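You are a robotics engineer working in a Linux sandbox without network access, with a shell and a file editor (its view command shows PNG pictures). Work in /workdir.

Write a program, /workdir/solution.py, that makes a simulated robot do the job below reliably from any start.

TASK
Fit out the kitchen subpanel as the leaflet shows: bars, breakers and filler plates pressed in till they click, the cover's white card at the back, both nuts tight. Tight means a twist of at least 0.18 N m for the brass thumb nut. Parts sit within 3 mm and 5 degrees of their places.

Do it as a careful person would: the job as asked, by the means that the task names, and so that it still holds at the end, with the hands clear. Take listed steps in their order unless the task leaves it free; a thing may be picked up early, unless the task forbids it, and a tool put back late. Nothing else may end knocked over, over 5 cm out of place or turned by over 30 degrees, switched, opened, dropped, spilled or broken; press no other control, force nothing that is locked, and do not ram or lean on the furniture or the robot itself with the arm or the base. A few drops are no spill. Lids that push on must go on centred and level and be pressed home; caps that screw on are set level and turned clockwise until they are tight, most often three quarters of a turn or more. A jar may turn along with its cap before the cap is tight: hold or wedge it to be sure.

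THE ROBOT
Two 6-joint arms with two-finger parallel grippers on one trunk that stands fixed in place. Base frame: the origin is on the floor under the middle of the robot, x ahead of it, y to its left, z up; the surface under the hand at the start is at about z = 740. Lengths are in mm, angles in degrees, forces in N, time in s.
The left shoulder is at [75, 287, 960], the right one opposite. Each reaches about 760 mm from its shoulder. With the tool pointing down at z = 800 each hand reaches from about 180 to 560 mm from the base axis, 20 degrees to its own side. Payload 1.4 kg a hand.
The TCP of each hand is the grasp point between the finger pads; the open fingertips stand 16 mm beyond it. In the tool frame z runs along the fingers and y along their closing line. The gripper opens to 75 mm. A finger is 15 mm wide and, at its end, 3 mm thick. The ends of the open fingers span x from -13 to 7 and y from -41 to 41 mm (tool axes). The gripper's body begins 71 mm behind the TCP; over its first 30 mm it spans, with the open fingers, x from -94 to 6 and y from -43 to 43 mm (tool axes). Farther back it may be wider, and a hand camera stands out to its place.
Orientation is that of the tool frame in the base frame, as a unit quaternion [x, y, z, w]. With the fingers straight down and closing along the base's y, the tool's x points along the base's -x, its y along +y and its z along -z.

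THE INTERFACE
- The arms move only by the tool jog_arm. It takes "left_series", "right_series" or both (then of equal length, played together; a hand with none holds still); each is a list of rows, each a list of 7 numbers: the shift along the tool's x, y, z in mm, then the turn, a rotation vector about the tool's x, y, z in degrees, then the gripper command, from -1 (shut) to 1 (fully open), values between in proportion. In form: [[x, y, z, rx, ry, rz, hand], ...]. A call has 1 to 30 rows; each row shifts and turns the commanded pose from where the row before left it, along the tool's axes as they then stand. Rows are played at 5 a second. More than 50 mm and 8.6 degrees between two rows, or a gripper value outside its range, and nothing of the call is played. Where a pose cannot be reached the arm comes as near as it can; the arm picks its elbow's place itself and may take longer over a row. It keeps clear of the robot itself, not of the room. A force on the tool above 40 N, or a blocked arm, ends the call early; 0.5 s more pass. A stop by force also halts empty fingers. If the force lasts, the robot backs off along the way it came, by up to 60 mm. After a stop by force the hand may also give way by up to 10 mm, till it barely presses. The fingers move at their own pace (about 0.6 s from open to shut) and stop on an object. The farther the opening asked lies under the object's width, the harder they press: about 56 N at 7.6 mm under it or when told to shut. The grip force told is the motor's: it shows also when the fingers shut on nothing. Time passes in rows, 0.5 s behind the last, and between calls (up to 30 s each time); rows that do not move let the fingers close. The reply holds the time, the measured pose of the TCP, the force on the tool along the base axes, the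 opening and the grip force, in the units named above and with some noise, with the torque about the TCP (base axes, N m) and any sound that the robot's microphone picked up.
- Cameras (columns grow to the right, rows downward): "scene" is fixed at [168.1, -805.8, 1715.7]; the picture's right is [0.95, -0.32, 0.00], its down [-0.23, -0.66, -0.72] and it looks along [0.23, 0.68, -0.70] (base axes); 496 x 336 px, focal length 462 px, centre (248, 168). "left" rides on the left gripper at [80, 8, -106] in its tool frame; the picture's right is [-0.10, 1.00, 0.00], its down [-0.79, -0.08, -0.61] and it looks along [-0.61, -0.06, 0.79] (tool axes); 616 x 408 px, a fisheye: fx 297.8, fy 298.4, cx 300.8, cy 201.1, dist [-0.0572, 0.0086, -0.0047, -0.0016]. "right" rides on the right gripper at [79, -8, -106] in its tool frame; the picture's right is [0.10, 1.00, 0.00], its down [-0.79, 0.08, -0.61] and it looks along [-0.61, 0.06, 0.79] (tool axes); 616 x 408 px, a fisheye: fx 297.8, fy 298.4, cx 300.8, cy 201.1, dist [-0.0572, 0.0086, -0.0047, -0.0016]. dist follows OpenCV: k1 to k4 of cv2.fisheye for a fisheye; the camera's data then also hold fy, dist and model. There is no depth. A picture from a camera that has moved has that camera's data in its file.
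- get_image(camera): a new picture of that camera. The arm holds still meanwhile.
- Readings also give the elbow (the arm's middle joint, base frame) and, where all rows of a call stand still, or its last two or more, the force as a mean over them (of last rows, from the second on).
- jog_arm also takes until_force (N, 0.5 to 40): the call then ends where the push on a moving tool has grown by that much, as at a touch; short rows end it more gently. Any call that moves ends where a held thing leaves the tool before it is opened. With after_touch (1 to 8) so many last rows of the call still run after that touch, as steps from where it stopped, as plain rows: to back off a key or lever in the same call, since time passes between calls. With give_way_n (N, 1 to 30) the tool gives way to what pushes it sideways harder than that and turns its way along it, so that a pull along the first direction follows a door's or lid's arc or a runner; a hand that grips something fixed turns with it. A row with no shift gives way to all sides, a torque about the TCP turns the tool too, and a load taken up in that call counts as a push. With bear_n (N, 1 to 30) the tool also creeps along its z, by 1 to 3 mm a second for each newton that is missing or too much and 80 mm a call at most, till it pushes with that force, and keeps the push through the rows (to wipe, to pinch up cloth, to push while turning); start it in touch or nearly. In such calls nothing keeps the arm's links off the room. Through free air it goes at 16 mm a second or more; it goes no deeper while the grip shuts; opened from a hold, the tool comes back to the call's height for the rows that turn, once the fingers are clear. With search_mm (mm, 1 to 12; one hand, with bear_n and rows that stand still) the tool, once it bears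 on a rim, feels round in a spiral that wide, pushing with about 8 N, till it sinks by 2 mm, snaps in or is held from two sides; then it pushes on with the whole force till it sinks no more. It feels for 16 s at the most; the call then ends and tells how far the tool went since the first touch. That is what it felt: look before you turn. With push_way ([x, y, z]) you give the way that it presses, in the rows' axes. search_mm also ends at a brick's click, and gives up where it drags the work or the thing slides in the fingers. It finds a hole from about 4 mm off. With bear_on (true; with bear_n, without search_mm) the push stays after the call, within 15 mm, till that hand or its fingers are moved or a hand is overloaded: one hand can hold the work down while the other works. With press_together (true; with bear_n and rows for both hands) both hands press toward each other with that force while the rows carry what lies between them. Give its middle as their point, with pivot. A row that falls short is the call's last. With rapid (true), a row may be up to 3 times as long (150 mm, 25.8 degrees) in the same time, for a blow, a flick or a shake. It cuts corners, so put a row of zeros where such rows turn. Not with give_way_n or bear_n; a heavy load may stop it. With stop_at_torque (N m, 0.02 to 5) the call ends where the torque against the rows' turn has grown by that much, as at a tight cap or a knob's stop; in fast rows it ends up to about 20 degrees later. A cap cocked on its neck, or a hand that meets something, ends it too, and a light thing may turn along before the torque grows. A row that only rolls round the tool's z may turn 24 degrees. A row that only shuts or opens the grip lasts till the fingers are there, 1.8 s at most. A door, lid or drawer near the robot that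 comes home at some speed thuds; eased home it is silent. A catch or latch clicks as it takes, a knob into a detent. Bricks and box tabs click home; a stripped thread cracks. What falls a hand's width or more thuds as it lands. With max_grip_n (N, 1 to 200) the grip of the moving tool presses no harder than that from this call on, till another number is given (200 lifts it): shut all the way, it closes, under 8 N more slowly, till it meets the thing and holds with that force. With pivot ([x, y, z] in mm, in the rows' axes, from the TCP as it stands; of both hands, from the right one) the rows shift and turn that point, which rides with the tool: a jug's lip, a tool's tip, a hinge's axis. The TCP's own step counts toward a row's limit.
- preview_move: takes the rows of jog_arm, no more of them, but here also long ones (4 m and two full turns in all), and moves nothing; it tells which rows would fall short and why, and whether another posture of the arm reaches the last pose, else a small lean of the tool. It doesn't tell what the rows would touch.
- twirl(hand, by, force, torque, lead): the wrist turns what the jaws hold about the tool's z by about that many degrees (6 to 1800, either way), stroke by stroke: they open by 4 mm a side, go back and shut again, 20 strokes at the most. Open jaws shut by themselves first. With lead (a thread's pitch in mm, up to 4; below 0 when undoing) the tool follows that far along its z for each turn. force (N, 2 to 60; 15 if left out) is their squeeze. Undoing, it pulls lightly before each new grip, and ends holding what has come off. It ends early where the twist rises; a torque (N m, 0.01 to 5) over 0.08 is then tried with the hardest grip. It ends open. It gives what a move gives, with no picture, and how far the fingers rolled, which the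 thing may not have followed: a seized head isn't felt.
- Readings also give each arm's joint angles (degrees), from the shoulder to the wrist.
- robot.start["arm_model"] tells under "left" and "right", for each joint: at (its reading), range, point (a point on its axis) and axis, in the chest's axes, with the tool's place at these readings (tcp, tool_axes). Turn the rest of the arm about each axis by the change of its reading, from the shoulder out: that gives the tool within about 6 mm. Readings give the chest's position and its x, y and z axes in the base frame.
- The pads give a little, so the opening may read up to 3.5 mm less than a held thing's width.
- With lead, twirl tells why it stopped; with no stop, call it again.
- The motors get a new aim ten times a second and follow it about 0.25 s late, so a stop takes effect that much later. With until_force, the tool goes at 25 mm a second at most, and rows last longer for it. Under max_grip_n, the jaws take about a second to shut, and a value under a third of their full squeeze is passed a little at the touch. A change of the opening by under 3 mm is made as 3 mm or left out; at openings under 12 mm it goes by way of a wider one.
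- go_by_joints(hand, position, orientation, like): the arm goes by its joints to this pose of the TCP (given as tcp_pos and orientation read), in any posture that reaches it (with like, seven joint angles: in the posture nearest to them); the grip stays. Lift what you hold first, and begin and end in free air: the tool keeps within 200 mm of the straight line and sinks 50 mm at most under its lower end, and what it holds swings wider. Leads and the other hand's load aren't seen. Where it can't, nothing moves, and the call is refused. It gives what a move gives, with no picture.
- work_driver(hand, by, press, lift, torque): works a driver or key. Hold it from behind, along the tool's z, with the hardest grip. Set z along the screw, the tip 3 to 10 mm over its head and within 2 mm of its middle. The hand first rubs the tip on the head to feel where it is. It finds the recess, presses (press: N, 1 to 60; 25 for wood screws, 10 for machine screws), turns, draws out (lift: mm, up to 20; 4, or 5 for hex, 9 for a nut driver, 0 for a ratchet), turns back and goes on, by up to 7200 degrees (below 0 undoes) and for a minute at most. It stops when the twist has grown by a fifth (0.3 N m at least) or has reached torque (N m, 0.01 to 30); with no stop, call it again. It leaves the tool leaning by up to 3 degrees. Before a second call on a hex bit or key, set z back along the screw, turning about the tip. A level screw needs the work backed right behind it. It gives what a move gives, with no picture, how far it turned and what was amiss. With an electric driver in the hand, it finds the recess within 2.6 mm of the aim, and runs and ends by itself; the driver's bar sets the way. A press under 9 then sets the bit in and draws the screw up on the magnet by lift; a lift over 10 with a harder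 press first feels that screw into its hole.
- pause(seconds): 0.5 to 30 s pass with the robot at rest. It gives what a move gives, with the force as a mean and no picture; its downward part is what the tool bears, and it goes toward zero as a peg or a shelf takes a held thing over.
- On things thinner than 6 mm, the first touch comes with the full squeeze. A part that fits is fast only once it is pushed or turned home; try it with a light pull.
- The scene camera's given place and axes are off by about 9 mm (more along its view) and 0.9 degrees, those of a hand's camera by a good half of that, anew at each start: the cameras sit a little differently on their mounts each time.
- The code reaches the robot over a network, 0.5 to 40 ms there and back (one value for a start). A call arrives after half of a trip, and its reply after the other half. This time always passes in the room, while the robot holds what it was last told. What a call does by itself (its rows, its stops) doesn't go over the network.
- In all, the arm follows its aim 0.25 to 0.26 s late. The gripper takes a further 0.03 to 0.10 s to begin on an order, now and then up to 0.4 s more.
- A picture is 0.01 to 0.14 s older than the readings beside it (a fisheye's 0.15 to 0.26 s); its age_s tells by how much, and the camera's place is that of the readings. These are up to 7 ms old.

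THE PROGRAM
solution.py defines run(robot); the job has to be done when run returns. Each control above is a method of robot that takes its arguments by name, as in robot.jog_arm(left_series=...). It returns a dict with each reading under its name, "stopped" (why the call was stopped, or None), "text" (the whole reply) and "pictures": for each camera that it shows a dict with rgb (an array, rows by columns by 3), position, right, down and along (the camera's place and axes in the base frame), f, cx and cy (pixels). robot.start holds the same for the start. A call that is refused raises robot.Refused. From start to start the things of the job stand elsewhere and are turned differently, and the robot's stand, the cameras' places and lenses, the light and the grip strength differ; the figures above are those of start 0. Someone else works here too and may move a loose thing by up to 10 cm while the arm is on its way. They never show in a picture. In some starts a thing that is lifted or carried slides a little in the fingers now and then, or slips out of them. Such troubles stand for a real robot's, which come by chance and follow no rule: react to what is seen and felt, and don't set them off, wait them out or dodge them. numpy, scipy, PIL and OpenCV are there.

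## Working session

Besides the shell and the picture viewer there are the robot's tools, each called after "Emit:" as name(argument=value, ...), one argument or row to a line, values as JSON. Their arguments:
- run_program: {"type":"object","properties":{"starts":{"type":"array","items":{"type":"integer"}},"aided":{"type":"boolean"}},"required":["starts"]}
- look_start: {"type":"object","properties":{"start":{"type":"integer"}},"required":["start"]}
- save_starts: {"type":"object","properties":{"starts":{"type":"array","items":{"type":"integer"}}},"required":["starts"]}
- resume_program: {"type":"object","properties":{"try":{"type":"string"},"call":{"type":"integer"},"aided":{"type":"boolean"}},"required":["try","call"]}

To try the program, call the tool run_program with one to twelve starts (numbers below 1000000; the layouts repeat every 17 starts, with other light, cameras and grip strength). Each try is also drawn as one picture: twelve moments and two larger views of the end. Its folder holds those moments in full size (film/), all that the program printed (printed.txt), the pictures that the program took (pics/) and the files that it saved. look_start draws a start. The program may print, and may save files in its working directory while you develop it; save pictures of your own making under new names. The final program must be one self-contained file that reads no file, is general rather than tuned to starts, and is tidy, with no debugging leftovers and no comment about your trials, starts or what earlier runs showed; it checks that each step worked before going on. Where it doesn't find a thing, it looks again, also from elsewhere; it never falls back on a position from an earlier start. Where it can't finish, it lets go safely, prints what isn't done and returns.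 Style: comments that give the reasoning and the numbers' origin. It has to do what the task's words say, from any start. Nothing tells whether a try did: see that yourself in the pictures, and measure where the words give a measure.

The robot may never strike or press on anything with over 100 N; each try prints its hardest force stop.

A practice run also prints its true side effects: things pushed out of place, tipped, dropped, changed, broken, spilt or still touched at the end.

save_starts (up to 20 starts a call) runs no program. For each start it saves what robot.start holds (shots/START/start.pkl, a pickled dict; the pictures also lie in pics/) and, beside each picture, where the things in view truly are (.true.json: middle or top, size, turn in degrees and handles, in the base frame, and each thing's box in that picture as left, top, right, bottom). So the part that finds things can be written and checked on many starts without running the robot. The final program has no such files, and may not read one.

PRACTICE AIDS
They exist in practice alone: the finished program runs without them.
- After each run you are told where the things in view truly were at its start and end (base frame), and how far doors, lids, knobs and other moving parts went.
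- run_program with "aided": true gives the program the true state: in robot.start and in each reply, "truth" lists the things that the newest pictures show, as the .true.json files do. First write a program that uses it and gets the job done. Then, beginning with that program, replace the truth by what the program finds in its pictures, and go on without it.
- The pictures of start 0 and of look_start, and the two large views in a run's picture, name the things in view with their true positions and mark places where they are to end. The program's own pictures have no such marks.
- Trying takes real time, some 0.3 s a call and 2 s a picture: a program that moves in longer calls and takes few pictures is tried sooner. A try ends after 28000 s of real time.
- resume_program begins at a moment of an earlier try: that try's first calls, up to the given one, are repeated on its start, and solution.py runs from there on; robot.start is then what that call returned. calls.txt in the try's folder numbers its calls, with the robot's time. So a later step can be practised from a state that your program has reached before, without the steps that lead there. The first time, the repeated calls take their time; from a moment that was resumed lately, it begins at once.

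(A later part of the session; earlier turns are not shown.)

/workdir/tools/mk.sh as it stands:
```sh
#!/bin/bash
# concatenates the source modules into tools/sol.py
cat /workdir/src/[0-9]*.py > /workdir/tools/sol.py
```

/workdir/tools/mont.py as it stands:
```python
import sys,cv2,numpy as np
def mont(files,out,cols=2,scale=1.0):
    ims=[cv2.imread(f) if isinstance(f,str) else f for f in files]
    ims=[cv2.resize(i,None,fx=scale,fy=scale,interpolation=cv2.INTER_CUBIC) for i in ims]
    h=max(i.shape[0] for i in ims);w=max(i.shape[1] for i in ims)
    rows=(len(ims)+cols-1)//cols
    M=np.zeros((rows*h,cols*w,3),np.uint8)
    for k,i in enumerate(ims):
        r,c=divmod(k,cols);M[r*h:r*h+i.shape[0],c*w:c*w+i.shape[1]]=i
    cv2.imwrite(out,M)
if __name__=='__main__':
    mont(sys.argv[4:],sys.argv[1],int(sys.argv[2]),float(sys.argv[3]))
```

```bash
cd /workdir; cat src/85_handle.py; cat src/30_models.py
```

```text
# ---------------------------------------------------------------------------------------------
# Moving about, looking for things, taking and leaving them
# ---------------------------------------------------------------------------------------------

CRUISE = 850.0  # the lowest point of hand and load travels this high; the tallest parts stand up to 822
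# The left hand's views of the bench, mirrored for the right: heading and distance from the shoulder, roll, lean.
SURVEY = [(-45, 330, 0, 5), (-35, 370, 80, 20), (-20, 420, 0, -20), (-10, 300, 0, 5), (-15, 370, -80, 20),
          (20, 370, 80, 20), (30, 330, 0, 5)]


def posture(arm, direction, distance, roll=0, lean=0, height=0):
    side = SIDES[arm.side]
    return arm.base @ turn(Z, side * direction) @ shift(distance, 0, height) @ turn(Z, side * roll) @ turn(Y, lean) @ DOWN


class Handler(World):
    def __init__(self, robot):
        super().__init__(robot)
        self.active = set(self.arms.values())  # the arms that are not parked
        self.sought = set()  # lost things that have been looked for in vain

    # ----- free moves

    def raised(self, arm, tool):
        return arm.drawn_in(shift(z=max(CRUISE - carry(tool, arm.outline())[:, Z].min(), 0)) @ tool)

    def rise(self, arm):
        top = self.raised(arm, arm.pose)
        lift = top[Z, 3] - arm.pose[Z, 3]
        if lift > 12:
            arm.follow([shift(z=0.4 * lift) @ arm.pose, top])

    def swing(self, arm, tool):
        """Go up, and over to above this pose, by the first of ever wider detours that is clear."""
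        self.rise(arm)
        terrain, outline = Terrain([thing for thing in self.known() if thing.root is not arm.held]), arm.outline()[::3]
        ends, routes = [arm.pose, self.raised(arm, tool)], []
        for up, back in ((0, 0), (50, 0), (40, 70), (100, 70), (60, 140), (60, -60)):
            vias = [shift(*back * unit(arm.base[:2, 3] - end[:2, 3]), up) @ end for end in ends if up]
            angles = arm.swing_angles(vias + ends[1:], 25 if arm.held is self.cover else 44)
            clear = terrain.clearance(carry(arm.rough_poses(angles), outline), terrain.WIDE)
            routes.append((min(clear.min() - min(clear[0], clear[-1], 20) + 5, 0), angles))
            if routes[-1][0] == 0:
                break
        path = tool_pose(arm.base, max(routes, key=lambda route: route[0])[1])
        arm.play([*path[1:], *4 * [path[-1]]])  # after a long swing the arm needs a second to settle

    def park(self, arm):
        if arm in self.active:
            self.swing(arm, posture(arm, 30, 260))
            self.active.discard(arm)

    def travel(self, arm, tool):
        for other in self.active - {arm}:
            self.park(other)
        self.active.add(arm)
        self.swing(arm, tool)

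    # ----- finding things

    def tour(self, arm, scatter=0.0):
        views, random = [], np.random.default_rng(round(10 * scatter))
        for values in SURVEY[:: -1 if arm not in self.active else 1]:
            self.travel(arm, posture(arm, *values + scatter * random.uniform(-1, 1, 4) * (10, 30, 25, 10), -40 * scatter))
            views.append(arm.picture())
        return views

    def survey(self):
        """Look over the whole bench with both hands, and again from other places while anything is missing."""
        for scatter in (0, 0.7, 1):
            views = []
            for arm in self.arms.values():
                if not arm.held:
                    views += self.tour(arm, scatter)
                    if arm.mount is arm.given_mount:
                        arm.find_mount(views[-4:])
            if self.enclosure.local is None:
                self.locate_first(views)
            for thing in self.things:
                if thing in self.lost and self.enclosure.local is not None:
                    self.find_in(thing, views)
            if not self.lost - {self.carrier, *self.named("leaflet")} and (scatter or not self.lost):
                break
        self.sought = set(self.lost)

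    def find_in(self, thing, views):
        if thing is self.carrier and self.locate_carrier(views):
            return True
        floors = (0, BOARD) if thing.local is None else (0, BOARD, BOARD, RIM)  # what was dropped may lie on the panel
        return self.locate(thing, views, TABLE + np.array(floors))

    def views_of(self, point):
        """Three views of a place from about 300 mm. A loaded hand keeps its bearing, so as not to swing the load."""
        arm, views = self.nearest_arm(point), []
        out = point - arm.base[:3, 3]
        if arm.held:
            tools = [turn(Z, angle) @ inverse(arm.base) @ self.raised(arm, arm.pose) for angle in (0, 10, -10)]
            tools = [shift(z=50) @ arm.base @ tool for tool in tools]
        else:
            lean = np.clip((np.linalg.norm(out[:2]) - 480) / 7, 0, 30)
            tools = turn(Z, heading(out)) @ turn(Y, -lean) @ turn(Z, [-60, 0, 60]) @ DOWN
            tools = shift(*point[:2], TABLE) @ tools @ shift(40, 0, -180)
        for tool in tools:
            self.travel(arm, tool)
            self.look(arm, 400)
            views.append(self.view)
        return views

    def nearest_arm(self, point):
        return min(self.arms.values(), key=lambda arm: (not arm.held, np.linalg.norm(point - arm.base[:3, 3])))

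    def recover(self):
        """Find what has newly been lost: near where it was last, else anywhere on the bench."""
        self.sought &= self.lost
        for thing in self.known():
            if thing in self.lost - self.sought:
                views = self.views_of(thing.middle)
                for other in self.known():
                    if other in self.lost:
                        self.find_in(other, views)
        if self.lost - self.sought - {self.carrier, *self.named("leaflet")}:
            self.survey()
        self.sought = set(self.lost)

    def check(self, arm, needed):
        """Look, and give up the present step if the thing that it needs has been moved."""
        self.look(arm)
        if needed in self.lost:
            raise Setback(f"the {needed.name} isn't where it was")

    # ----- taking and leaving

    def descend(self, arm, tool, clear, needed=None):
        """From above down to the pose that the function gives for a height of 0. The aim is mended where all is clear."""
        for height in clear + np.array([8, 4, 0]):
            arm.line(tool(height))
            self.check(arm, needed)
            if np.linalg.norm((arm.pose - tool(height))[:2, 3]) < 3:
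                break
        arm.line(tool(5))
        arm.line(tool(0))
        if arm.home_in(tool(0), 1.6, 2) > (12 if arm.held else 5):  # a part may be left a little off, or let drop
            raise Setback("the hand didn't get down")

    def take(self, thing, hop):
        """Pick the thing up. Gives False, with nothing touched, if a close look shows that the plan has to change."""
        arm, planned = hop.arm, thing.pose
        self.rise(arm)
        arm.set_opening(hop.opening, wait=False)
        self.travel(arm, planned @ hop.approach)
        self.belief.loosen(thing, thing.sliding(1.0))
        self.look(arm)
        if not thing.kind.large:
            self.reconsider(thing)
            self.settle(thing)
        if self.lost - self.sought or np.greater(gap(planned @ hop.approach, thing.pose @ hop.approach), (6, 8)).any():
            return False
        depth = carry(thing.pose, thing.shape.corners)[:, Z].max() - carry(thing.pose @ hop.approach, (0, 0, FINGER_TIP))[Z]
        self.descend(arm, lambda height: shift(z=height) @ thing.pose @ hop.approach, depth + 6, thing)
        # Closing, the pads centre the part and lay it along them; in their own plane it stays as it was.
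        step = step_of(inverse(arm.pose) @ thing.pose @ hop.grasp, (0, 0, 10)) * (1, 0, 1, 0, 1, 0)
        skew = gap(hop.grasp, hop.approach)[1]
        arm.set_opening(0, FULL_GRIP if thing.kind.large else LIGHT_GRIP)
        width = arm.opening
        if width < 4 or abs(width + 0.3 - hop.width) > 5 + skew / 5:
            self.belief.loosen(thing, thing.sliding(3))
            arm.set_opening(hop.opening)
            raise Setback(f"the fingers closed to {width:.0f} mm on the {thing.name}, not {hop.width:.0f}")
        arm.held, arm.taken_at, thing.as_gripped = thing, arm.pose, None
        thing.put(nudge(step, (0, 0, 10)) @ inverse(hop.grasp), arm, spread(skew / 6, skew / 4))
        self.belief.loosen(thing, thing.sliding(2 if thing.kind.large else 0.9))
        self.rise(arm)
        self.look(arm)
        if skew > 5 or self.fit(self.view, thing, thing.pose, thing.sliding(0.5)).match < 0.35:
            self.reconsider(thing)
            thing.as_gripped = thing.local
        return True

    def let_go(self, arm, parent=None):
        thing, arm.held = arm.held, None
        thing.hand_over(parent, spread(1, np.degrees(1.5 / thing.shape.radius)))
        if parent is None:  # it falls onto its nearest stable face, and its middle swings aside as it does
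            rest = thing.nearest_rest()
            swing = 8 * np.linalg.norm(thing.pose[:2, :3] @ rest[Z, :3])
            self.belief.loosen(thing, thing.doubt_in(shift(*thing.middle), spread([swing, swing, 100], [20, 20, 0])))
            thing.lay(rest, self.ground(thing))
            self.belief.loosen(thing, spread(0.7, np.degrees(1 / thing.shape.radius)))
        arm.set_opening(arm.opening + GAPE)

    def set_down(self, arm, spot):
        thing = arm.held
        self.travel(arm, spot @ inverse(thing.local))
        self.look(arm)
        self.descend(arm, lambda height: shift(z=height - 1) @ spot @ inverse(thing.local), 16)
        arm.ease()
        self.let_go(arm)
        arm.line(arm.pose @ shift(z=-20))
        self.rise(arm)
        self.look(arm)
        if thing in self.lost and not thing.kind.large:
            self.reconsider(thing)
        self.settle(thing)

    def put_back(self, arm):
        """Leave the held part where it was taken. Should it have turned in the hand, the soft arm gives way."""
        if arm.held:
            self.travel(arm, arm.taken_at)
            arm.line(shift(z=25) @ arm.taken_at)
            arm.follow([shift(z=-2) @ arm.taken_at], 6, may_stop=True)
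            arm.ease()
            self.lost.add(arm.held)
            self.let_go(arm)
            self.rise(arm)

    # ----- carrying on after setbacks

    def note(self, setback):
        print(f"Setback: {setback}")
        for arm in self.arms.values():
            if arm.held and arm.opening < 4:
                self.lost.add(arm.held)
                self.insist(self.let_go, arm, tries=1)

    def insist(self, action, *arguments, tries=3):
        for _ in range(tries):
            try:
                return action(*arguments)
            except Setback as setback:
                self.note(setback)

    def persist(self, step, patience):
        """Repeat a step till it tells that it is done, or till it has met so many setbacks; then empty the hands."""
        failures = collections.Counter()
        for _ in range(30):
            try:
                if self.panel in self.lost or not any(arm.held for arm in self.arms.values()):
                    self.recover()
                if self.panel in self.lost:
                    self.sought.discard(self.panel)
                    patience -= 3
                    raise Setback("the panel isn't found")
                if step(failures):
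                    return True
            except Setback as setback:
                self.note(setback)
                patience -= 1
                if patience < 0:
                    break
        for arm in self.arms.values():
            self.insist(self.put_back, arm)
        return False


# The kit's parts, measured in hand-camera pictures. Each frame has z up from the foot; in the
# enclosure and the cover x runs from slot 1 to slot 10 and y points to the back (the bus side).

SLOT_PITCH = 19.0
STUD = np.array([112.0, 80.0])  # one stud stands here, the other opposite
RIM = 55.5  # height of the enclosure's wall
BOARD = 9.0  # thickness of the carrier's board


def enclosure_solids():
    solids = [box(GREY, 135, 105, (0, 2)), box(BLACK, 98.3, 39.5, (1, 8.5)), box(COPPER, 94.5, (16, 34.5), (3, 9.3))]
    for k in (-1, 1):
        solids += [
            box(GREY, 135, (103 * k, 105 * k), (0, RIM)),
            box(GREY, (133 * k, 135 * k), 105, (0, RIM)),
            box(ANY, 135.02, (104.9 * k, 105.02 * k), (0.02, RIM - 0.02)),  # outside, the walls mirror the bench
            box(ANY, (134.9 * k, 135.02 * k), 105.02, (0.02, RIM - 0.02)),
            box(GREY, (100 * k, 134 * k), (68.5 * k, 104 * k), (RIM - 3, RIM)),
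            box(BLACK, 98.5, (39.7 * k, 43.3 * k), (1, 14.5)),
            rod(GREEN, 40 * k, -66, 1.8, (1, 9.7)),
            rod(WHITE, 56 * k, 66, 1.8, (1, 9.7)),
            rod(STEEL, *(STUD * k), 3, (RIM - 1, 71)),
        ]
    stabs = (np.arange(10) - 4.5) * SLOT_PITCH
    return solids + [box(COPPER, (x - 0.8, x + 0.8), (18.4, 32), (4, 17.7)) for x in stabs]


def cover_solids():
    sheet = (0, 2.5)
    solids = [box(WHITE, 95.2, (34.2, 83), (1, 2.6)), box(YELLOW, (-10, 70), (-87, -53), (1, 2.6))]
    for k in (-1, 1):
        solids += [
            box(GREY, 139, (22 * k, 109 * k), sheet),
            box(GREY, (95.3 * k, 139 * k), 109, sheet),
            rod(BLACK, 120 * k, 0, 8.6, (1, 23), 16),
            rod(BLACK, 120 * k, 0, 10.6, (22, 26), 16),
            rod(ANY, *(STUD * k), 4, (-0.05, 2.55), 12),  # a hole, drawn as a patch of unknown colour
        ]
    return solids


def breaker_solids(colour, poles):
    half = poles * SLOT_PITCH / 2 - 0.7
    solids = [
        box(BLACK, half, 38, (0, 43.8)),
        box(colour, half + 0.05, 20.9, (43, 57.6)),
        box(colour, half - 3.2, (3.3, 10.7), (57, 67)),
    ]
    for x in (np.arange(poles) - (poles - 1) / 2) * SLOT_PITCH:
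        solids += [rod(BRASS, x, -29.2, 3.7, (43, 44.8)), box(BRASS, (x - 3.8, x + 3.8), (-38.1, -37), (25, 36.6))]
    return solids


def bar_solids(colour, metal, hole):
    return [
        box(colour, hole + 7, 8, (0, 7.6)),
        box(colour, hole - 8.1, 7.75, (1, 13.4)),
        box(metal, hole - 10.2, 6.1, (12, 23.5)),
        *[rod(ANY, k * hole, 0, 2.65, (-0.05, 7.65)) for k in (-1, 1)],
    ]


def bar_screws(hole, count):
    return [rod(STEEL, (hole - 10.6) * (2 * k + 1 - count) / count, 0, 2.5, (23, 28.5), 6) for k in range(count)]


def filler_solids():
    return [box(WHITE, 8.8, 24.4, (7, 15)), box(WHITE, 8, 21, (0, 8))]


def nut_solids():
    return [rod(BRASS, 0, 0, 8.5, (0, 7), 16), rod(BRASS, 0, 0, 12.6, (6, 16), 24), rod(BLACK, 0, 0, 2.9, (-0.05, 16.05))]


CELLS = np.array([(-95, 88), (-95, 20), (-95, -35), (-95, -90), (15, 98), (15, 45), (15, -8)])  # the carrier's, for breakers


def carrier_solids():
    solids = [box(PLY, 155, 125, (0, BOARD))]
    for (x, y), half in zip(CELLS, [21.5] + 6 * [12]):
        solids += [box(PLY, (x - 25, x + 25), (rib - 1.5, rib + 1.5), (1, 17)) for rib in (y - half, y + half)]
    return solids


def leaflet_solids():
    """An A3 card that leans back over its flat foot."""
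    return [(WHITE, carry(turn(Y, 27.5), box(WHITE, (0, 2), 210, (0, 297))[1])), box(WHITE, (2, 140), 210, (-1, 1))]


# A finger's cross-sections in the tool frame (z, x from, x to, y from, y to; y from its pad),
# measured in side views of one hand by the other: a wedge whose back slopes away from the camera.
FINGER = np.array([
    [15.3, -4.8, 6.0, 0, 2.75], [0.3, -18.2, 6.15, 0, 5.3], [-11.4, -28.5, 6.3, 0.7, 7.25],
    [-29.7, -44.9, 6.45, 1.9, 14.65], [-45, -58.5, 6.6, 2.8, 20.8], [-52, -94, 6.6, 4, 23], [-71, -94, 6.6, 4, 23],
])
FINGER_TIP = FINGER[0, 0]


def finger_solids(sign):
    rings = [[(x, sign * y, row[0]) for x in row[1:3] for y in row[3:]] for row in FINGER]
    return [(BLACK, np.array(a + b)) for a, b in zip(rings, rings[1:])]


FINGERS = {sign: Shape(finger_solids(sign), 3.0) for sign in (-1, 1)}
PALM = Shape([
    box(BLACK, (-94, 6), 43, (-101, -71)),
    rod(BLACK, -44, 0, 30, (-200, -100)),
    box(BLACK, (-15, 70), 14, (-135, -115)),  # the camera's stalk
    box(BLACK, (70, 98), 20, (-138, -116)),  # its body
    box(BLACK, (72, 88), 16, (-116, -102)),  # its lens
], 8.0)
SHOULDER_PLATE = Shape([box(BLACK, (-50, 174), 434, (790, 852))])  # the trunk's top, which both arms stand on


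def finger_poses(opening):
    return [(FINGERS[sign], shift(y=sign * opening / 2)) for sign in (-1, 1)]
```

```bash
cd /workdir; for s in 15 16; do echo "== $s"; grep -v "^    look" runs/029_start$s/log.txt | cut -c1-200 | sed -n '17,62p'; done; cat tools/rp.py; cat tools/t53.py; ls runs/029_start13 | grep ck_
```

```text
== 15
   choose True nut [554.  15. 748.] yaw163 tilt0
 surveyed [30 t56 c53] [] [(array([-0.2,  0.4,  0.2, -0.9, -0.5, -1.3]), array([-0.1, -1.2])), (array([-0.5,  1. , -0.3, -1.1,  0.1,  6.8]), array([-0.1, -0.9]))]
INSTALL neutral bar [30 t56 c55] 310MB
  plan 0.0s neutral bar [ 470. -116.  763.] yaw96 tilt0 left fam1 tilt30>30 skew0 FINAL
  take [30 t56 c55]
 SETBACK [39 t102 c56] the hand didn't get down
  plan 0.0s neutral bar [ 471. -117.  763.] yaw96 tilt0 left fam0 tilt30>30 skew0 FINAL
  take [39 t102 c56]
    down [0.6 0.1 1.5 0.1 0.2 0.1] [ 5. -4. -1.]
  took True w15.6/15.8 [-0.3  0.  -2.8 -0.2  0.1 -0.1]
  plan 0.1s neutral bar [ 464. -112.  857.] yaw96 tilt1 left fam-1 tilt30>30 skew0 [397.  17. 740.] up1.0
  set_down [50 t115 c58]
    down [-1.5 -0.  -1.4 -0.1 -0.  -0.1] [-1.  1.  4.]
  lies neutral bar [397.  17. 754.] yaw162 tilt0 [ 0.   0.6  0.1  0.1  0.3 -0.1]
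  plan 0.0s neutral bar [397.  17. 754.] yaw162 tilt0 left fam0 tilt0>0 skew0 FINAL
  take [63 t131 c61]
    reconsider False neutral bar [394.  20. 746.] yaw-18 tilt169 by 10/173
  took False w29.6/15.8 False
  plan 1.1s neutral bar [394.  20. 746.] yaw-18 tilt169 None
  plan 1.0s neutral bar [394.  20. 746.] yaw-18 tilt169 None
   choose True neutral bar [399.  23. 753.] yaw162 tilt39
 SETBACK [71 t150 c68] no way to bring a neutral bar to its place
  plan 0.9s neutral bar [399.  23. 753.] yaw162 tilt39 left fam0 tilt5>10 skew36 FINAL
  take [71 t150 c69]
    down [-0.9 -0.3 -0.7  0.2 -0.2 -0.1] [-0. -0.  1.]
    follow neutral bar
  took True w15.6/15.8 [ 2.  -0.3 -1.2  0.6  7.5  0.4]
  plan 0.0s neutral bar [396.  21. 865.] yaw156 tilt5 left fam-1 tilt5>3 skew0 FINAL
  insert [80 t164 c71] tilt3
      ! 90  heard: snap
    press 24 moved [-0.4 -0.1 -1. ] [-2.  0. -0.] True
INSTALL ground bar [94 t183 c74] 405MB
  plan 0.9s ground bar [ 549. -206.  756.] yaw-109 tilt77 right fam4 tilt27>40 skew0 [ 498. -177.  756.] up0.0
  take [94 t183 c75]
    down [-0.2  0.6 -1.  -0.  -0.  -0. ] [-1.  0.  0.]
    follow ground bar
  took True w63.2/59.6 [-2.1 -0.1 -2.3 -0.4 -0.8 -0.4]
  plan 0.7s ground bar [ 548. -207.  863.] yaw-109 tilt77 right fam-1 tilt27>39 skew0 [ 498. -177.  756.] up0.0
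  set_down [104 t198 c76]
    down [-1.5 -0.6 -0.6  0.  -0.4  0.1] [-1. -0.  2.]
  lies ground bar [ 492. -191.  756.] yaw-21 tilt90 [ 0.1 -0.2  0.6  0.2 -0.2 -0.2]
  plan 0.1s ground bar [ 492. -191.  756.] yaw-21 tilt90 right fam4 tilt50>40 skew0 [ 457. -205.  748.] up1.0
  take [119 t217 c79]
    down [ 0.  -0.8 -0.2  0.1  0.  -0.2] [-1.  0.  0.]
  took True w59.2/59.6 [-0.9  0.   0.5 -0.6 -1.   0.2]
  plan 0.1s ground bar [ 490. -191.  852.] yaw-20 tilt91 right fam-1 tilt50>41 skew0 [ 457. -205.  748.] up1.0
== 16
   choose True nut [617.  25. 757.] yaw92 tilt0
 surveyed [30 t56 c50] [] [(array([-0.9,  0.7, -0.2,  0.9,  2.5, -4.2]), array([-0.1, -0.8])), (array([ 0.8,  0.1,  0.1,  1.3, -1.1, -2.9]), array([-0.5, -0.4]))]
INSTALL neutral bar [30 t56 c53] 306MB
  plan 0.9s neutral bar [584. -13. 756.] yaw-90 tilt96 None
  plan 1.1s neutral bar [584. -13. 756.] yaw-90 tilt96 left fam3 tilt52>50 skew3 [402. 413. 748.] up0.0
  take [30 t56 c56]
    reconsider False neutral bar [580.  -4. 753.] yaw91 tilt168 by 11/178
  took False w22.8/7.6 False
  plan 0.7s neutral bar [580.  -4. 753.] yaw91 tilt168 None
  plan 0.7s neutral bar [580.  -4. 753.] yaw91 tilt168 None
   choose True neutral bar [577. -15. 763.] yaw90 tilt0
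 SETBACK [40 t113 c62] no way to bring a neutral bar to its place
  plan 0.2s neutral bar [577. -15. 763.] yaw90 tilt0 right fam0 tilt50>50 skew0 [470. 232. 747.] up1.0
  take [40 t113 c62]
    down [0.  0.3 0.4 0.  0.1 0.2] [-2. -0.  0.]
    follow filler
  took True w15.7/15.8 [-0.8  0.1 -1.8 -0.6 -0.8 -0. ]
  plan 0.1s neutral bar [576. -13. 862.] yaw91 tilt2 right fam-1 tilt50>49 skew0 [489. 241. 747.] up1.0
  set_down [49 t126 c65]
    down [-2.5  0.8 -0.8 -0.1 -0.3  0.1] [-0.  1. -0.]
  lies neutral bar [490. 242. 762.] yaw27 tilt0 [ 1.5  0.5  0.5 -0.1 -0.2 -0.4]
  plan 0.0s neutral bar [490. 242. 762.] yaw27 tilt0 left fam1 tilt0>0 skew0 FINAL
  take [64 t146 c67]
    reconsider False neutral bar [486. 239. 758.] yaw26 tilt169 by 6/177
  took False w25.7/12.2 False
  plan 0.7s neutral bar [486. 239. 758.] yaw26 tilt169 None
  plan 0.7s neutral bar [486. 239. 758.] yaw26 tilt169 left fam3 tilt40>69 skew46 FINAL
  take [67 t155 c71]
    down [-0.4  0.1 -0.5 -0.  -0.1  0. ] [ 0. -1. -0.]
 SETBACK [77 t172 c72] the fingers closed to 0 mm on the neutral bar, not 8
  plan 0.7s neutral bar [486. 239. 758.] yaw26 tilt169 None
  plan 0.8s neutral bar [486. 239. 758.] yaw26 tilt169 left fam3 tilt39>69 skew46 FINAL
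  take [77 t172 c75]
      ! 80  left hand out of reach, approached as far as the arm can: row 1 (row 1: joint 4 at its end (1 is at the shoulder); short by 15.0 mm and 4.0 degrees)
  took False w40.0/7.6 False
  plan 0.7s neutral bar [486. 237. 758.] yaw31 tilt170 None
  plan 0.8s neutral bar [486. 237. 758.] yaw31 tilt170 left fam3 tilt42>68 skew47 FINAL
  take [81 t179 c79]
    reconsider True neutral bar [485. 237. 758.] yaw31 tilt170 by 0/0
  took False w40.0/7.6 False
 RECOVER [83 t186 c79] ['neutral bar']
    follow neutral bar
    follow neutral bar
  plan 0.7s neutral bar [486. 237. 759.] yaw28 tilt170 None
  plan 0.7s neutral bar [486. 237. 759.] yaw28 tilt170 left fam3 tilt60>66 skew45 FINAL
  take [89 t198 c84]
# replay helpers: rp(run, call) -> world before that look, with a robot that returns that picture
import glob,pickle,os,sys,json
os.system('/workdir/tools/mk.sh');exec(open('/workdir/tools/sol.py').read());exec(open('/workdir/tools/dev.py').read())
_t=open('/workdir/tools/trace.py').read();exec(_t[:_t.index('W=[None]')])
log=print
def pic(run,n):
    calls=[int(l.split()[0]) for l in open('/workdir/runs/%s/calls.txt'%run) if 'get_image' in l]
    f=sorted([f for f in glob.glob('/workdir/runs/%s/pics/*.json'%run) if '/000_' not in f],key=lambda f:int(f.split('/')[-1].split('_')[0]))[calls.index(n)];p=json.load(open(f));p['rgb']=cv2.imread(f[:-4]+'png')[...,::-1].copy()
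    return f.split('_')[-1][:-5],p
class Fake:
    def __init__(s,run): s.run,s.n=run,0
    def get_image(s,camera): 
        side,p=pic(s.run,s.k);return {'pictures':{side:p}}
def rp(run,n,ck=None):
    r=Fake(run);f=glob.glob('/workdir/runs/%s/ck_%04d_%s*.pkl'%(run,ck or n-1,'' if ck else 'look'))[0];w=restore(f,r);r.k=n
    return w,w.arms[pic(run,n)[0]]
def show(fits): return ' '.join('%s:%d/%d'%(th.name[:3],100*q.match,q.size) for th,q in fits.items() if q.size>10)
exec(open('t16.py').read().split("if __name__")[0])
k=int(sys.argv[1]);w=world(k);th=min(w.named(sys.argv[2]),key=lambda t:t.pose[2,2]-t.middle[0]/1e4)
for o in w.named('breaker'):
    if o is not th and len(sys.argv)>3: o.local=None
print(th.middle,th.pose[:3,:3].round(2))
r=Router(w,th,collections.Counter());G=r.grasps;print(np.bincount(G.family));T=th.pose@G.pose;ter=r.terrain
for arm in r.arms:
    st=strain(arm,T,15);ok=np.flatnonzero(st<np.inf);print(arm.side,len(ok),'of',(T[:,2,2]<STEEPEST).sum())
    if not len(ok): continue
    palm=ter.clearance(carry(np.float32(T[ok]),skin(PALM,500)),10);palm4=ter.clearance(carry(np.float32(T[ok]),skin(PALM,500)),4)
    fp=finger_points(T[ok],np.linspace(G.width[ok],r.openings[ok],3).T);fin=ter.clearance(fp,1)
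    for i in [i for f in range(12) for i in [j for j in np.argsort(-np.minimum(palm,fin)) if G.family[ok[j]]==f][:3]]: print('  fam',G.family[ok[i]],'tilt%.0f'%tl(T[ok[i]]),'palm %.0f %.0f fin %.1f'%(palm[i],palm4[i],fin[i]),arm.motor_angles(T[ok[i]]).round(),T[ok[i],:3,3].round())
ck_0092_look.pkl
ck_0094_look.pkl
ck_0098_look.pkl
ck_0105_look.pkl
ck_0107_look.pkl
ck_0109_look.pkl
ck_0118_look.pkl
ck_0119_neutralbar.pkl
ck_0149_look.pkl
ck_0151_look.pkl
ck_0153_look.pkl
ck_0155_look.pkl
ck_0157_look.pkl
ck_0159_look.pkl
ck_0160_lost.pkl
ck_0161_look.pkl
ck_0163_look.pkl
ck_0165_look.pkl
ck_0167_look.pkl
ck_0169_look.pkl
ck_0171_look.pkl
ck_0172_groundbar.pkl
ck_0173_look.pkl
ck_0175_look.pkl
ck_0180_look.pkl
ck_0183_look.pkl
ck_0185_look.pkl
ck_0187_look.pkl
ck_0196_look.pkl
ck_0199_look.pkl
ck_0201_look.pkl
ck_0203_look.pkl
ck_0210_lost.pkl
ck_0211_look.pkl
ck_0213_look.pkl
ck_0215_look.pkl
ck_0217_look.pkl
ck_0219_look.pkl
ck_0224_look.pkl
ck_0226_look.pkl
ck_0228_look.pkl
ck_0237_look.pkl
ck_0239_look.pkl
ck_0241_look.pkl
ck_0246_look.pkl
ck_0247_held.pkl
ck_0248_look.pkl
ck_0250_look.pkl
ck_0252_look.pkl
ck_0254_look.pkl
ck_0256_look.pkl
ck_0262_look.pkl
ck_0263_lost.pkl
ck_0264_look.pkl
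ck_0266_look.pkl
ck_0268_look.pkl
ck_0269_neutralbar.pkl
ck_0271_look.pkl
ck_0273_look.pkl
ck_0275_look.pkl
ck_0277_look.pkl
ck_0279_look.pkl
ck_0281_look.pkl
ck_0283_look.pkl
ck_0285_look.pkl
ck_0287_look.pkl
ck_0289_look.pkl
ck_0291_look.pkl
ck_0293_look.pkl
ck_0295_look.pkl
ck_0297_look.pkl
ck_0299_look.pkl
ck_0301_look.pkl
ck_0303_look.pkl
ck_0305_look.pkl
ck_0307_look.pkl
ck_0309_look.pkl
ck_0311_look.pkl
```

```bash
cd /workdir; cat tools/trace.py; cat tools/t44.py tools/t48.py
```

```text
# ---- dev tracing, checkpoints
CAP=1250
class Counted:
    truth=None
    def __init__(s,robot): s.r,s.n,s.start,s.Refused,s.last,s.pics=robot,0,robot.start,robot.Refused,robot.start,0
    def __getattr__(s,k):
        if k.startswith('_') or k=='r': raise AttributeError(k)
        def call(**kw):
            if s.n>CAP: log('CAP');raise SystemExit
            s.n+=1;rep=getattr(s.r,k)(**kw)
            if rep.get('truth'): s.truth=rep['truth']
            if k!='get_image':
                s.last=rep;x=[l for l in rep['text'].split('\n') if 'heard' in l or 'short' in l or 'reach' in l]
                if x or rep['stopped']: log('      ! %d'%s.n,rep['stopped'] or '',' '.join(x)[:200])
            return rep
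        return call
def _ids():
    d={id(k):('KINDS[%r]'%n) for n,k in KINDS.items()};d.update({id(k.shape):('KINDS[%r].shape'%n) for n,k in KINDS.items()});return d
class _P(pickle.Pickler):
    def persistent_id(s,o):
        if isinstance(o,Counted): return 'robot'
        if isinstance(o,View): return 'None'
        if id(o) in s.ids: return s.ids[id(o)]
        if isinstance(o,type) and globals().get(o.__name__) is o and o.__module__==__name__: return o.__name__
def checkpoint(w,tag):
    with open('ck_%04d_%s.pkl'%(w.robot.n,tag.replace(' ','')),'wb') as f: p=_P(f);p.ids=_ids();p.dump(w)
def restore(path,robot):
    class U(pickle.Unpickler):
        def persistent_load(s,i): return robot if i=='robot' else eval(i)
    if robot: robot.n=int(path.split('ck_')[1].split('_')[0])
    return U(open(path,'rb')).load()
W=[None]
def stamp(): r=W[0].robot;return '[%d t%.0f c%.0f]'%(r.n,r.last['t'],time.process_time())
def wrap(cls,name,pre=None,post=None):
    f=getattr(cls,name)
    def g(s,*a,**k):
        x=pre(s,*a,**k) if pre else None
        r=f(s,*a,**k)
        if post: post(s,x,r,*a,**k)
        return r
    setattr(cls,name,g)
def force(a): return np.array(a.robot.last[a.side+'_ft_force'])
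PLACE=[None]
def post_look(w,x,f,arm,*a):
    s=' '.join('%s:%d/%d'%(th.name[:3],100*q.match,q.size) for th,q in f.items() if q.size>15 and (q.match<.5 or th is arm.held or th is w.enclosure))
    h=''
    if arm.held: h='hand'+str(s6(x[1]@arm.held.local@shift(*arm.held.shape.middle)))
    if arm.held and PLACE[0] is not None: h+=' rel'+str(s6(inverse(w.enclosure.pose@PLACE[0])@arm.held.pose,arm.held.shape.middle))+' F'+str(force(arm).round())
    tr=w.robot.truth
    if tr and arm.held and PLACE[0] is not None:
        tr=tr['things'] if isinstance(tr,dict) else tr
        e=[t for t in tr if tname(t['name'])=='enclosure'];c=[t for t in tr if tname(t['name'])==arm.held.name]
        if e and c:
            E=shift(*e[0]['centre'][:2],740)@turn(Z,e[0]['yaw']);c=min(c,key=lambda t:np.linalg.norm(t['centre']-arm.held.middle))
            h+=' TRUE'+str(carry(inverse(E),np.array(c['centre']))-carry(PLACE[0],arm.held.shape.middle))+' %s/%s'%((c['yaw']-e[0]['yaw']+90)%180-90,c['tilt'])
    log('    look %d'%w.robot.n,arm.side[0],'d%.1f/%.1f'%gap(x[0],arm.pose),s[:100],h)
    if DRAW: cv2.imwrite('o%04d.jpg'%w.robot.n,draw(w,w.view))
    else: cv2.imwrite('o%04d.jpg'%w.robot.n,w.view.image[...,::-1])
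DRAW=os.path.exists('/workdir/v/DRAW')
wrap(World,'look',lambda w,arm,*a:(arm.pose,arm.held and inverse(arm.held.local@shift(*arm.held.shape.middle)),checkpoint(w,'look')),post_look)
def where(t): return '%s %s yaw%.0f tilt%.0f'%(t.name,t.middle.round(),heading(t.pose[:3,0]),180-tl(t.pose)) if t.local is not None else t.name+' ?'
wrap(World,'choose',None,lambda w,x,r,th,*a:log('   choose',r,where(th)))
wrap(World,'follow',None,lambda w,x,r,th:r and log('    follow',th.name))
wrap(World,'reconsider',lambda w,th:th.pose,lambda w,x,r,th:(gap(x,th.pose)[0]>0.01 or th in w.lost) and log('    reconsider',th in w.lost,where(th),'by %.0f/%.0f'%gap(x,th.pose,th.shape.middle)))
wrap(Router,'first_hop',lambda r,*a:time.process_time(),lambda r,x,h,*a:log('  plan %.1fs'%(time.process_time()-x),where(r.thing),h and '%s fam%d tilt%.0f>%.0f skew%.0f %s'%(h.arm.side,h.family,tl(r.thing.pose@h.approach),tl(h.target@h.grasp),gap(h.grasp,h.approach)[1],'FINAL' if h.final else str(h.target[:3,3].round())+' up%.1f'%h.target[2,2])))
wrap(Handler,'take',lambda w,th,h:log('  take',stamp()),lambda w,x,r,th,h:log('  took',r,'w%.1f/%.1f'%(h.arm.opening,h.width),r and s6(th.local@h.grasp,(0,0,10))))
wrap(Handler,'descend',None,lambda w,x,r,arm,tool,*a:log('    down',s6(inverse(tool(0))@arm.pose),force(arm).round()))
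wrap(Handler,'set_down',lambda w,a,s:(log('  set_down',stamp()),a.held)[1],lambda w,x,r,a,s:log('  lies',where(x),s6(inverse(s)@x.pose,x.shape.middle)))
wrap(Handler,'recover',lambda w:w.lost-w.sought and (log(' RECOVER',stamp(),[t.name for t in w.lost]),checkpoint(w,'lost')))
wrap(Handler,'survey',lambda w:log(' SURVEY',stamp()),lambda w,x,r:log(' surveyed',stamp(),[t.name for t in w.lost],[(a.errors[:6],np.degrees(a.errors[BASE][3:5])) for a in w.arms.values()]))
wrap(Arm,'press',lambda a,f,*k:a.pose,lambda a,x,r,f,*k:log('    press',f,'moved',(a.pose-x)[:3,3],force(a).round(),a.clicked))
wrap(Arm,'doubt_more',lambda a:log('    RETAKE'))
wrap(Handler,'put_back',lambda w,a:a.held and log('  PUT BACK',stamp()))
_ins=Fitter.insert
def ins(w,arm,seat,place):
    log('  insert',stamp(),'tilt%.0f'%tl(w.enclosure.pose@place@inverse(arm.held.local)));checkpoint(w,'held');PLACE[0]=place
    try: return _ins(w,arm,seat,place)
    finally: PLACE[0]=None
Fitter.insert=ins
def _nm(s): return s.func.__name__.upper()+' '+getattr(s.args[0],'name','')
wrap(Handler,'persist',lambda w,s,p:'INSTALL' in _nm(s) and (log(_nm(s),stamp(),'%dMB'%(resource.getrusage(0).ru_maxrss/1024)),checkpoint(w,s.args[0].name)),lambda w,x,r,s,p:r or log('FAILED',_nm(s)))
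wrap(Fitter,'draw_near',lambda w,*a:w.enclosure.pose,lambda w,x,r,*a:r or log('PULLED',stamp(),s6(w.enclosure.pose@inverse(x),x[:3,3])))
wrap(Fitter,'fetch',None,lambda w,x,r,th,f:r or log('FETCH',stamp(),where(th)))
wrap(Fitter,'longest_stroke',lambda w,n:checkpoint(w,'turn'),lambda w,x,r,n:log('  stroke',r[0].side,len(r[1]),'tilt%.0f z%.1f'%(tl(r[1][0]),r[1][0][2,3]-COVER_TOP)))
_fol=Arm.follow
def fol(a,poses,*x,**k):
    r=_fol(a,poses,*x,**k)
    if 'stop_at_torque' in k:
        n=min(W[0].named('nut'),key=lambda t:np.linalg.norm(t.middle-a.pose[:3,3]))
        log('    turned',r,'h%.1f'%(n.local[2,3]-COVER_TOP),'left %.0f'%gap(a.pose,poses[-1])[1],'off',(a.pose-poses[-1])[:3,3],force(a).round(),'Tz%.2f'%a.robot.last[a.side+'_torque'][2],a.opening)
    return r
Arm.follow=fol
_si=Setback.__init__
def si(s,m): log(' SETBACK',stamp(),m);_si(s,m)
Setback.__init__=si
_run=run;_init=Fitter.__init__
def init(w,robot):
    if RESUME:
        old=restore(RESUME,robot);w.__dict__.update(old.__dict__)
    else: _init(w,robot)
    W[0]=w
Fitter.__init__=init
RESUME=None
def run(robot):
    try: _run(Counted(robot));log('END',stamp(),[(a.errors[:6],np.degrees(a.errors[BASE][3:5])) for a in W[0].arms.values()])
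    except Exception: log(traceback.format_exc());raise
# t44.py run call... : crop round held thing, raw and overlay after glance
exec(open('rp.py').read())
run=sys.argv[1];ims=[]
for n in map(int,sys.argv[2:]):
    w,a=rp(run,n);f=w.glance(a);v=w.view;print(n,show(f))
    th=a.held;px=v.project(carry(inverse(v.pose)@th.pose,th.shape.corners));lo=np.maximum(px.min(0)-14,0).astype(int);hi=(px.max(0)+14).astype(int)
    z=max(2,min(6,int(800/(hi-lo).max())))
    raw=(255*(np.clip(cv2.resize(pic(run,n)[1]['rgb'][...,::-1].astype(np.float32),None,fx=z,fy=z,interpolation=cv2.INTER_CUBIC),0,255)/255.)**.8).astype(np.uint8)
    o=draw(w,v,z)
    ims+=[i[lo[1]*z:hi[1]*z,lo[0]*z:hi[0]*z] for i in (raw,o)]
from mont import mont
mont(ims,'../v/a.png',2,1)
# t48.py name run:call... : crop round a named thing, raw and overlay after glance
exec(open('rp.py').read())
ims=[]
for spec in sys.argv[2:]:
    run,n=spec.split(':');n=int(n);run=run if '_' in run else '027_start'+run
    w,a=rp(run,n);f=w.glance(a);v=w.view
    th=min(w.named(sys.argv[1]),key=lambda t:np.linalg.norm(t.middle-a.pose[:3,3]));print(spec,show(f),th.middle,tl(th.pose))
    px=v.project(carry(inverse(v.pose)@th.pose,th.shape.corners));lo=np.maximum(px.min(0)-20,0).astype(int);hi=(px.max(0)+20).astype(int)
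    z=max(2,min(6,int(min(760/(hi-lo)[0],520/(hi-lo)[1]))))
    raw=(255*(np.clip(cv2.resize(pic(run,n)[1]['rgb'][...,::-1].astype(np.float32),None,fx=z,fy=z,interpolation=cv2.INTER_CUBIC),0,255)/255.)**.8).astype(np.uint8)
    o=draw(w,v,z)
    ims+=[i[lo[1]*z:hi[1]*z,lo[0]*z:hi[0]*z] for i in (raw,o)]
from mont import mont
mont(ims,'../v/a.png',2,1)
```

```bash
cd /workdir; grep -n -B3 -A1 "reconsider" runs/029_start1[456]/log.txt | grep -A1 -B3 "neutral bar" | cut -c1-200 | head -50; grep -h reconsider runs/029_start*/log.txt | cut -c1-120
```

```text
runs/029_start14/log.txt-54-  plan 0.0s neutral bar [410. 679. 757.] yaw157 tilt0 left fam0 tilt0>0 skew0 FINAL
runs/029_start14/log.txt-55-  take [77 t155 c71]
runs/029_start14/log.txt-56-    look 80 l d1.2/0.1 enc:90/39 neu:27/106 
runs/029_start14/log.txt:57:    reconsider True neutral bar [410. 679. 757.] yaw157 tilt0 by 0/0
runs/029_start14/log.txt-58-  took False w29.6/15.8 False
--
runs/029_start15/log.txt-39-  plan 0.0s neutral bar [397.  17. 754.] yaw162 tilt0 left fam0 tilt0>0 skew0 FINAL
runs/029_start15/log.txt-40-  take [63 t131 c61]
runs/029_start15/log.txt-41-    look 65 l d1.3/0.1 enc:72/277 
runs/029_start15/log.txt:42:    reconsider False neutral bar [394.  20. 746.] yaw-18 tilt169 by 10/173
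runs/029_start15/log.txt-43-  took False w29.6/15.8 False
--
runs/029_start16/log.txt-21-  plan 1.1s neutral bar [584. -13. 756.] yaw-90 tilt96 left fam3 tilt52>50 skew3 [402. 413. 748.] up0.0
runs/029_start16/log.txt-22-  take [30 t56 c56]
runs/029_start16/log.txt-23-    look 33 l d1.6/0.5 neu:33/135 
runs/029_start16/log.txt:24:    reconsider False neutral bar [580.  -4. 753.] yaw91 tilt168 by 11/178
runs/029_start16/log.txt-25-  took False w22.8/7.6 False
--
runs/029_start16/log.txt-49-  plan 0.0s neutral bar [490. 242. 762.] yaw27 tilt0 left fam1 tilt0>0 skew0 FINAL
runs/029_start16/log.txt-50-  take [64 t146 c67]
runs/029_start16/log.txt-51-    look 67 l d0.7/0.2 enc:76/209 
runs/029_start16/log.txt:52:    reconsider False neutral bar [486. 239. 758.] yaw26 tilt169 by 6/177
runs/029_start16/log.txt-53-  took False w25.7/12.2 False
--
runs/029_start16/log.txt-69-  plan 0.8s neutral bar [486. 237. 758.] yaw31 tilt170 left fam3 tilt42>68 skew47 FINAL
runs/029_start16/log.txt-70-  take [81 t179 c79]
runs/029_start16/log.txt-71-    look 83 l d2.3/0.3 enc:82/246 neu:26/94 
runs/029_start16/log.txt:72:    reconsider True neutral bar [485. 237. 758.] yaw31 tilt170 by 0/0
runs/029_start16/log.txt-73-  took False w40.0/7.6 False
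--
runs/029_start16/log.txt-81-  plan 0.7s neutral bar [486. 237. 759.] yaw28 tilt170 left fam3 tilt60>66 skew45 FINAL
runs/029_start16/log.txt-82-  take [89 t198 c84]
runs/029_start16/log.txt-83-    look 91 l d2.4/0.1 enc:69/265 neu:22/54 
runs/029_start16/log.txt:84:    reconsider True neutral bar [486. 237. 759.] yaw28 tilt170 by 0/0
runs/029_start16/log.txt-85-  took False w40.0/7.6 False
--
runs/029_start16/log.txt-91-  plan 0.7s neutral bar [486. 237. 759.] yaw28 tilt170 left fam3 tilt42>68 skew47 FINAL
runs/029_start16/log.txt-92-  take [97 t219 c88]
runs/029_start16/log.txt-93-    look 99 l d0.5/0.3 enc:81/244 neu:49/70 
runs/029_start16/log.txt:94:    reconsider False neutral bar [495. 241. 754.] yaw-155 tilt3 by 10/173
runs/029_start16/log.txt-95-  took False w40.0/7.6 False
runs/029_start16/log.txt-96-  plan 0.0s neutral bar [495. 241. 754.] yaw-155 tilt3 left fam1 tilt3>0 skew0 FINAL
runs/029_start16/log.txt-97-  take [99 t224 c89]
runs/029_start16/log.txt-98-    look 101 l d1.9/0.2 enc:78/198 neu:47/103 
runs/029_start16/log.txt:99:    reconsider False neutral bar [486. 240. 763.] yaw-153 tilt167 by 9/179
runs/029_start16/log.txt-100-  took False w26.0/12.2 False
--
runs/029_start16/log.txt-102-  plan 0.9s neutral bar [486. 240. 763.] yaw-153 tilt167 left fam3 tilt46>69 skew42 FINAL
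runs/029_start16/log.txt-103-  take [101 t228 c93]
runs/029_start16/log.txt-104-    look 103 l d0.8/0.1 enc:78/218 neu:26/114 
    reconsider True neutral bar [410. 679. 757.] yaw157 tilt0 by 0/0
    reconsider False neutral bar [394.  20. 746.] yaw-18 tilt169 by 10/173
    reconsider False neutral bar [580.  -4. 753.] yaw91 tilt168 by 11/178
    reconsider False neutral bar [486. 239. 758.] yaw26 tilt169 by 6/177
    reconsider True neutral bar [485. 237. 758.] yaw31 tilt170 by 0/0
    reconsider True neutral bar [486. 237. 759.] yaw28 tilt170 by 0/0
    reconsider False neutral bar [495. 241. 754.] yaw-155 tilt3 by 10/173
    reconsider False neutral bar [486. 240. 763.] yaw-153 tilt167 by 9/179
    reconsider True neutral bar [486. 240. 763.] yaw-153 tilt167 by 0/0
    reconsider True neutral bar [486. 236. 763.] yaw-152 tilt168 by 0/0
    reconsider True neutral bar [486. 236. 763.] yaw-152 tilt169 by 0/0
    reconsider False filler [ 625. -150.  741.] yaw-179 tilt70 by 22/178
    reconsider False filler [450. 153. 804.] yaw-123 tilt122 by 4/178
    reconsider True filler [357.  85. 749.] yaw38 tilt90 by 0/0
    reconsider False filler [354.  78. 747.] yaw-96 tilt14 by 6/176
```

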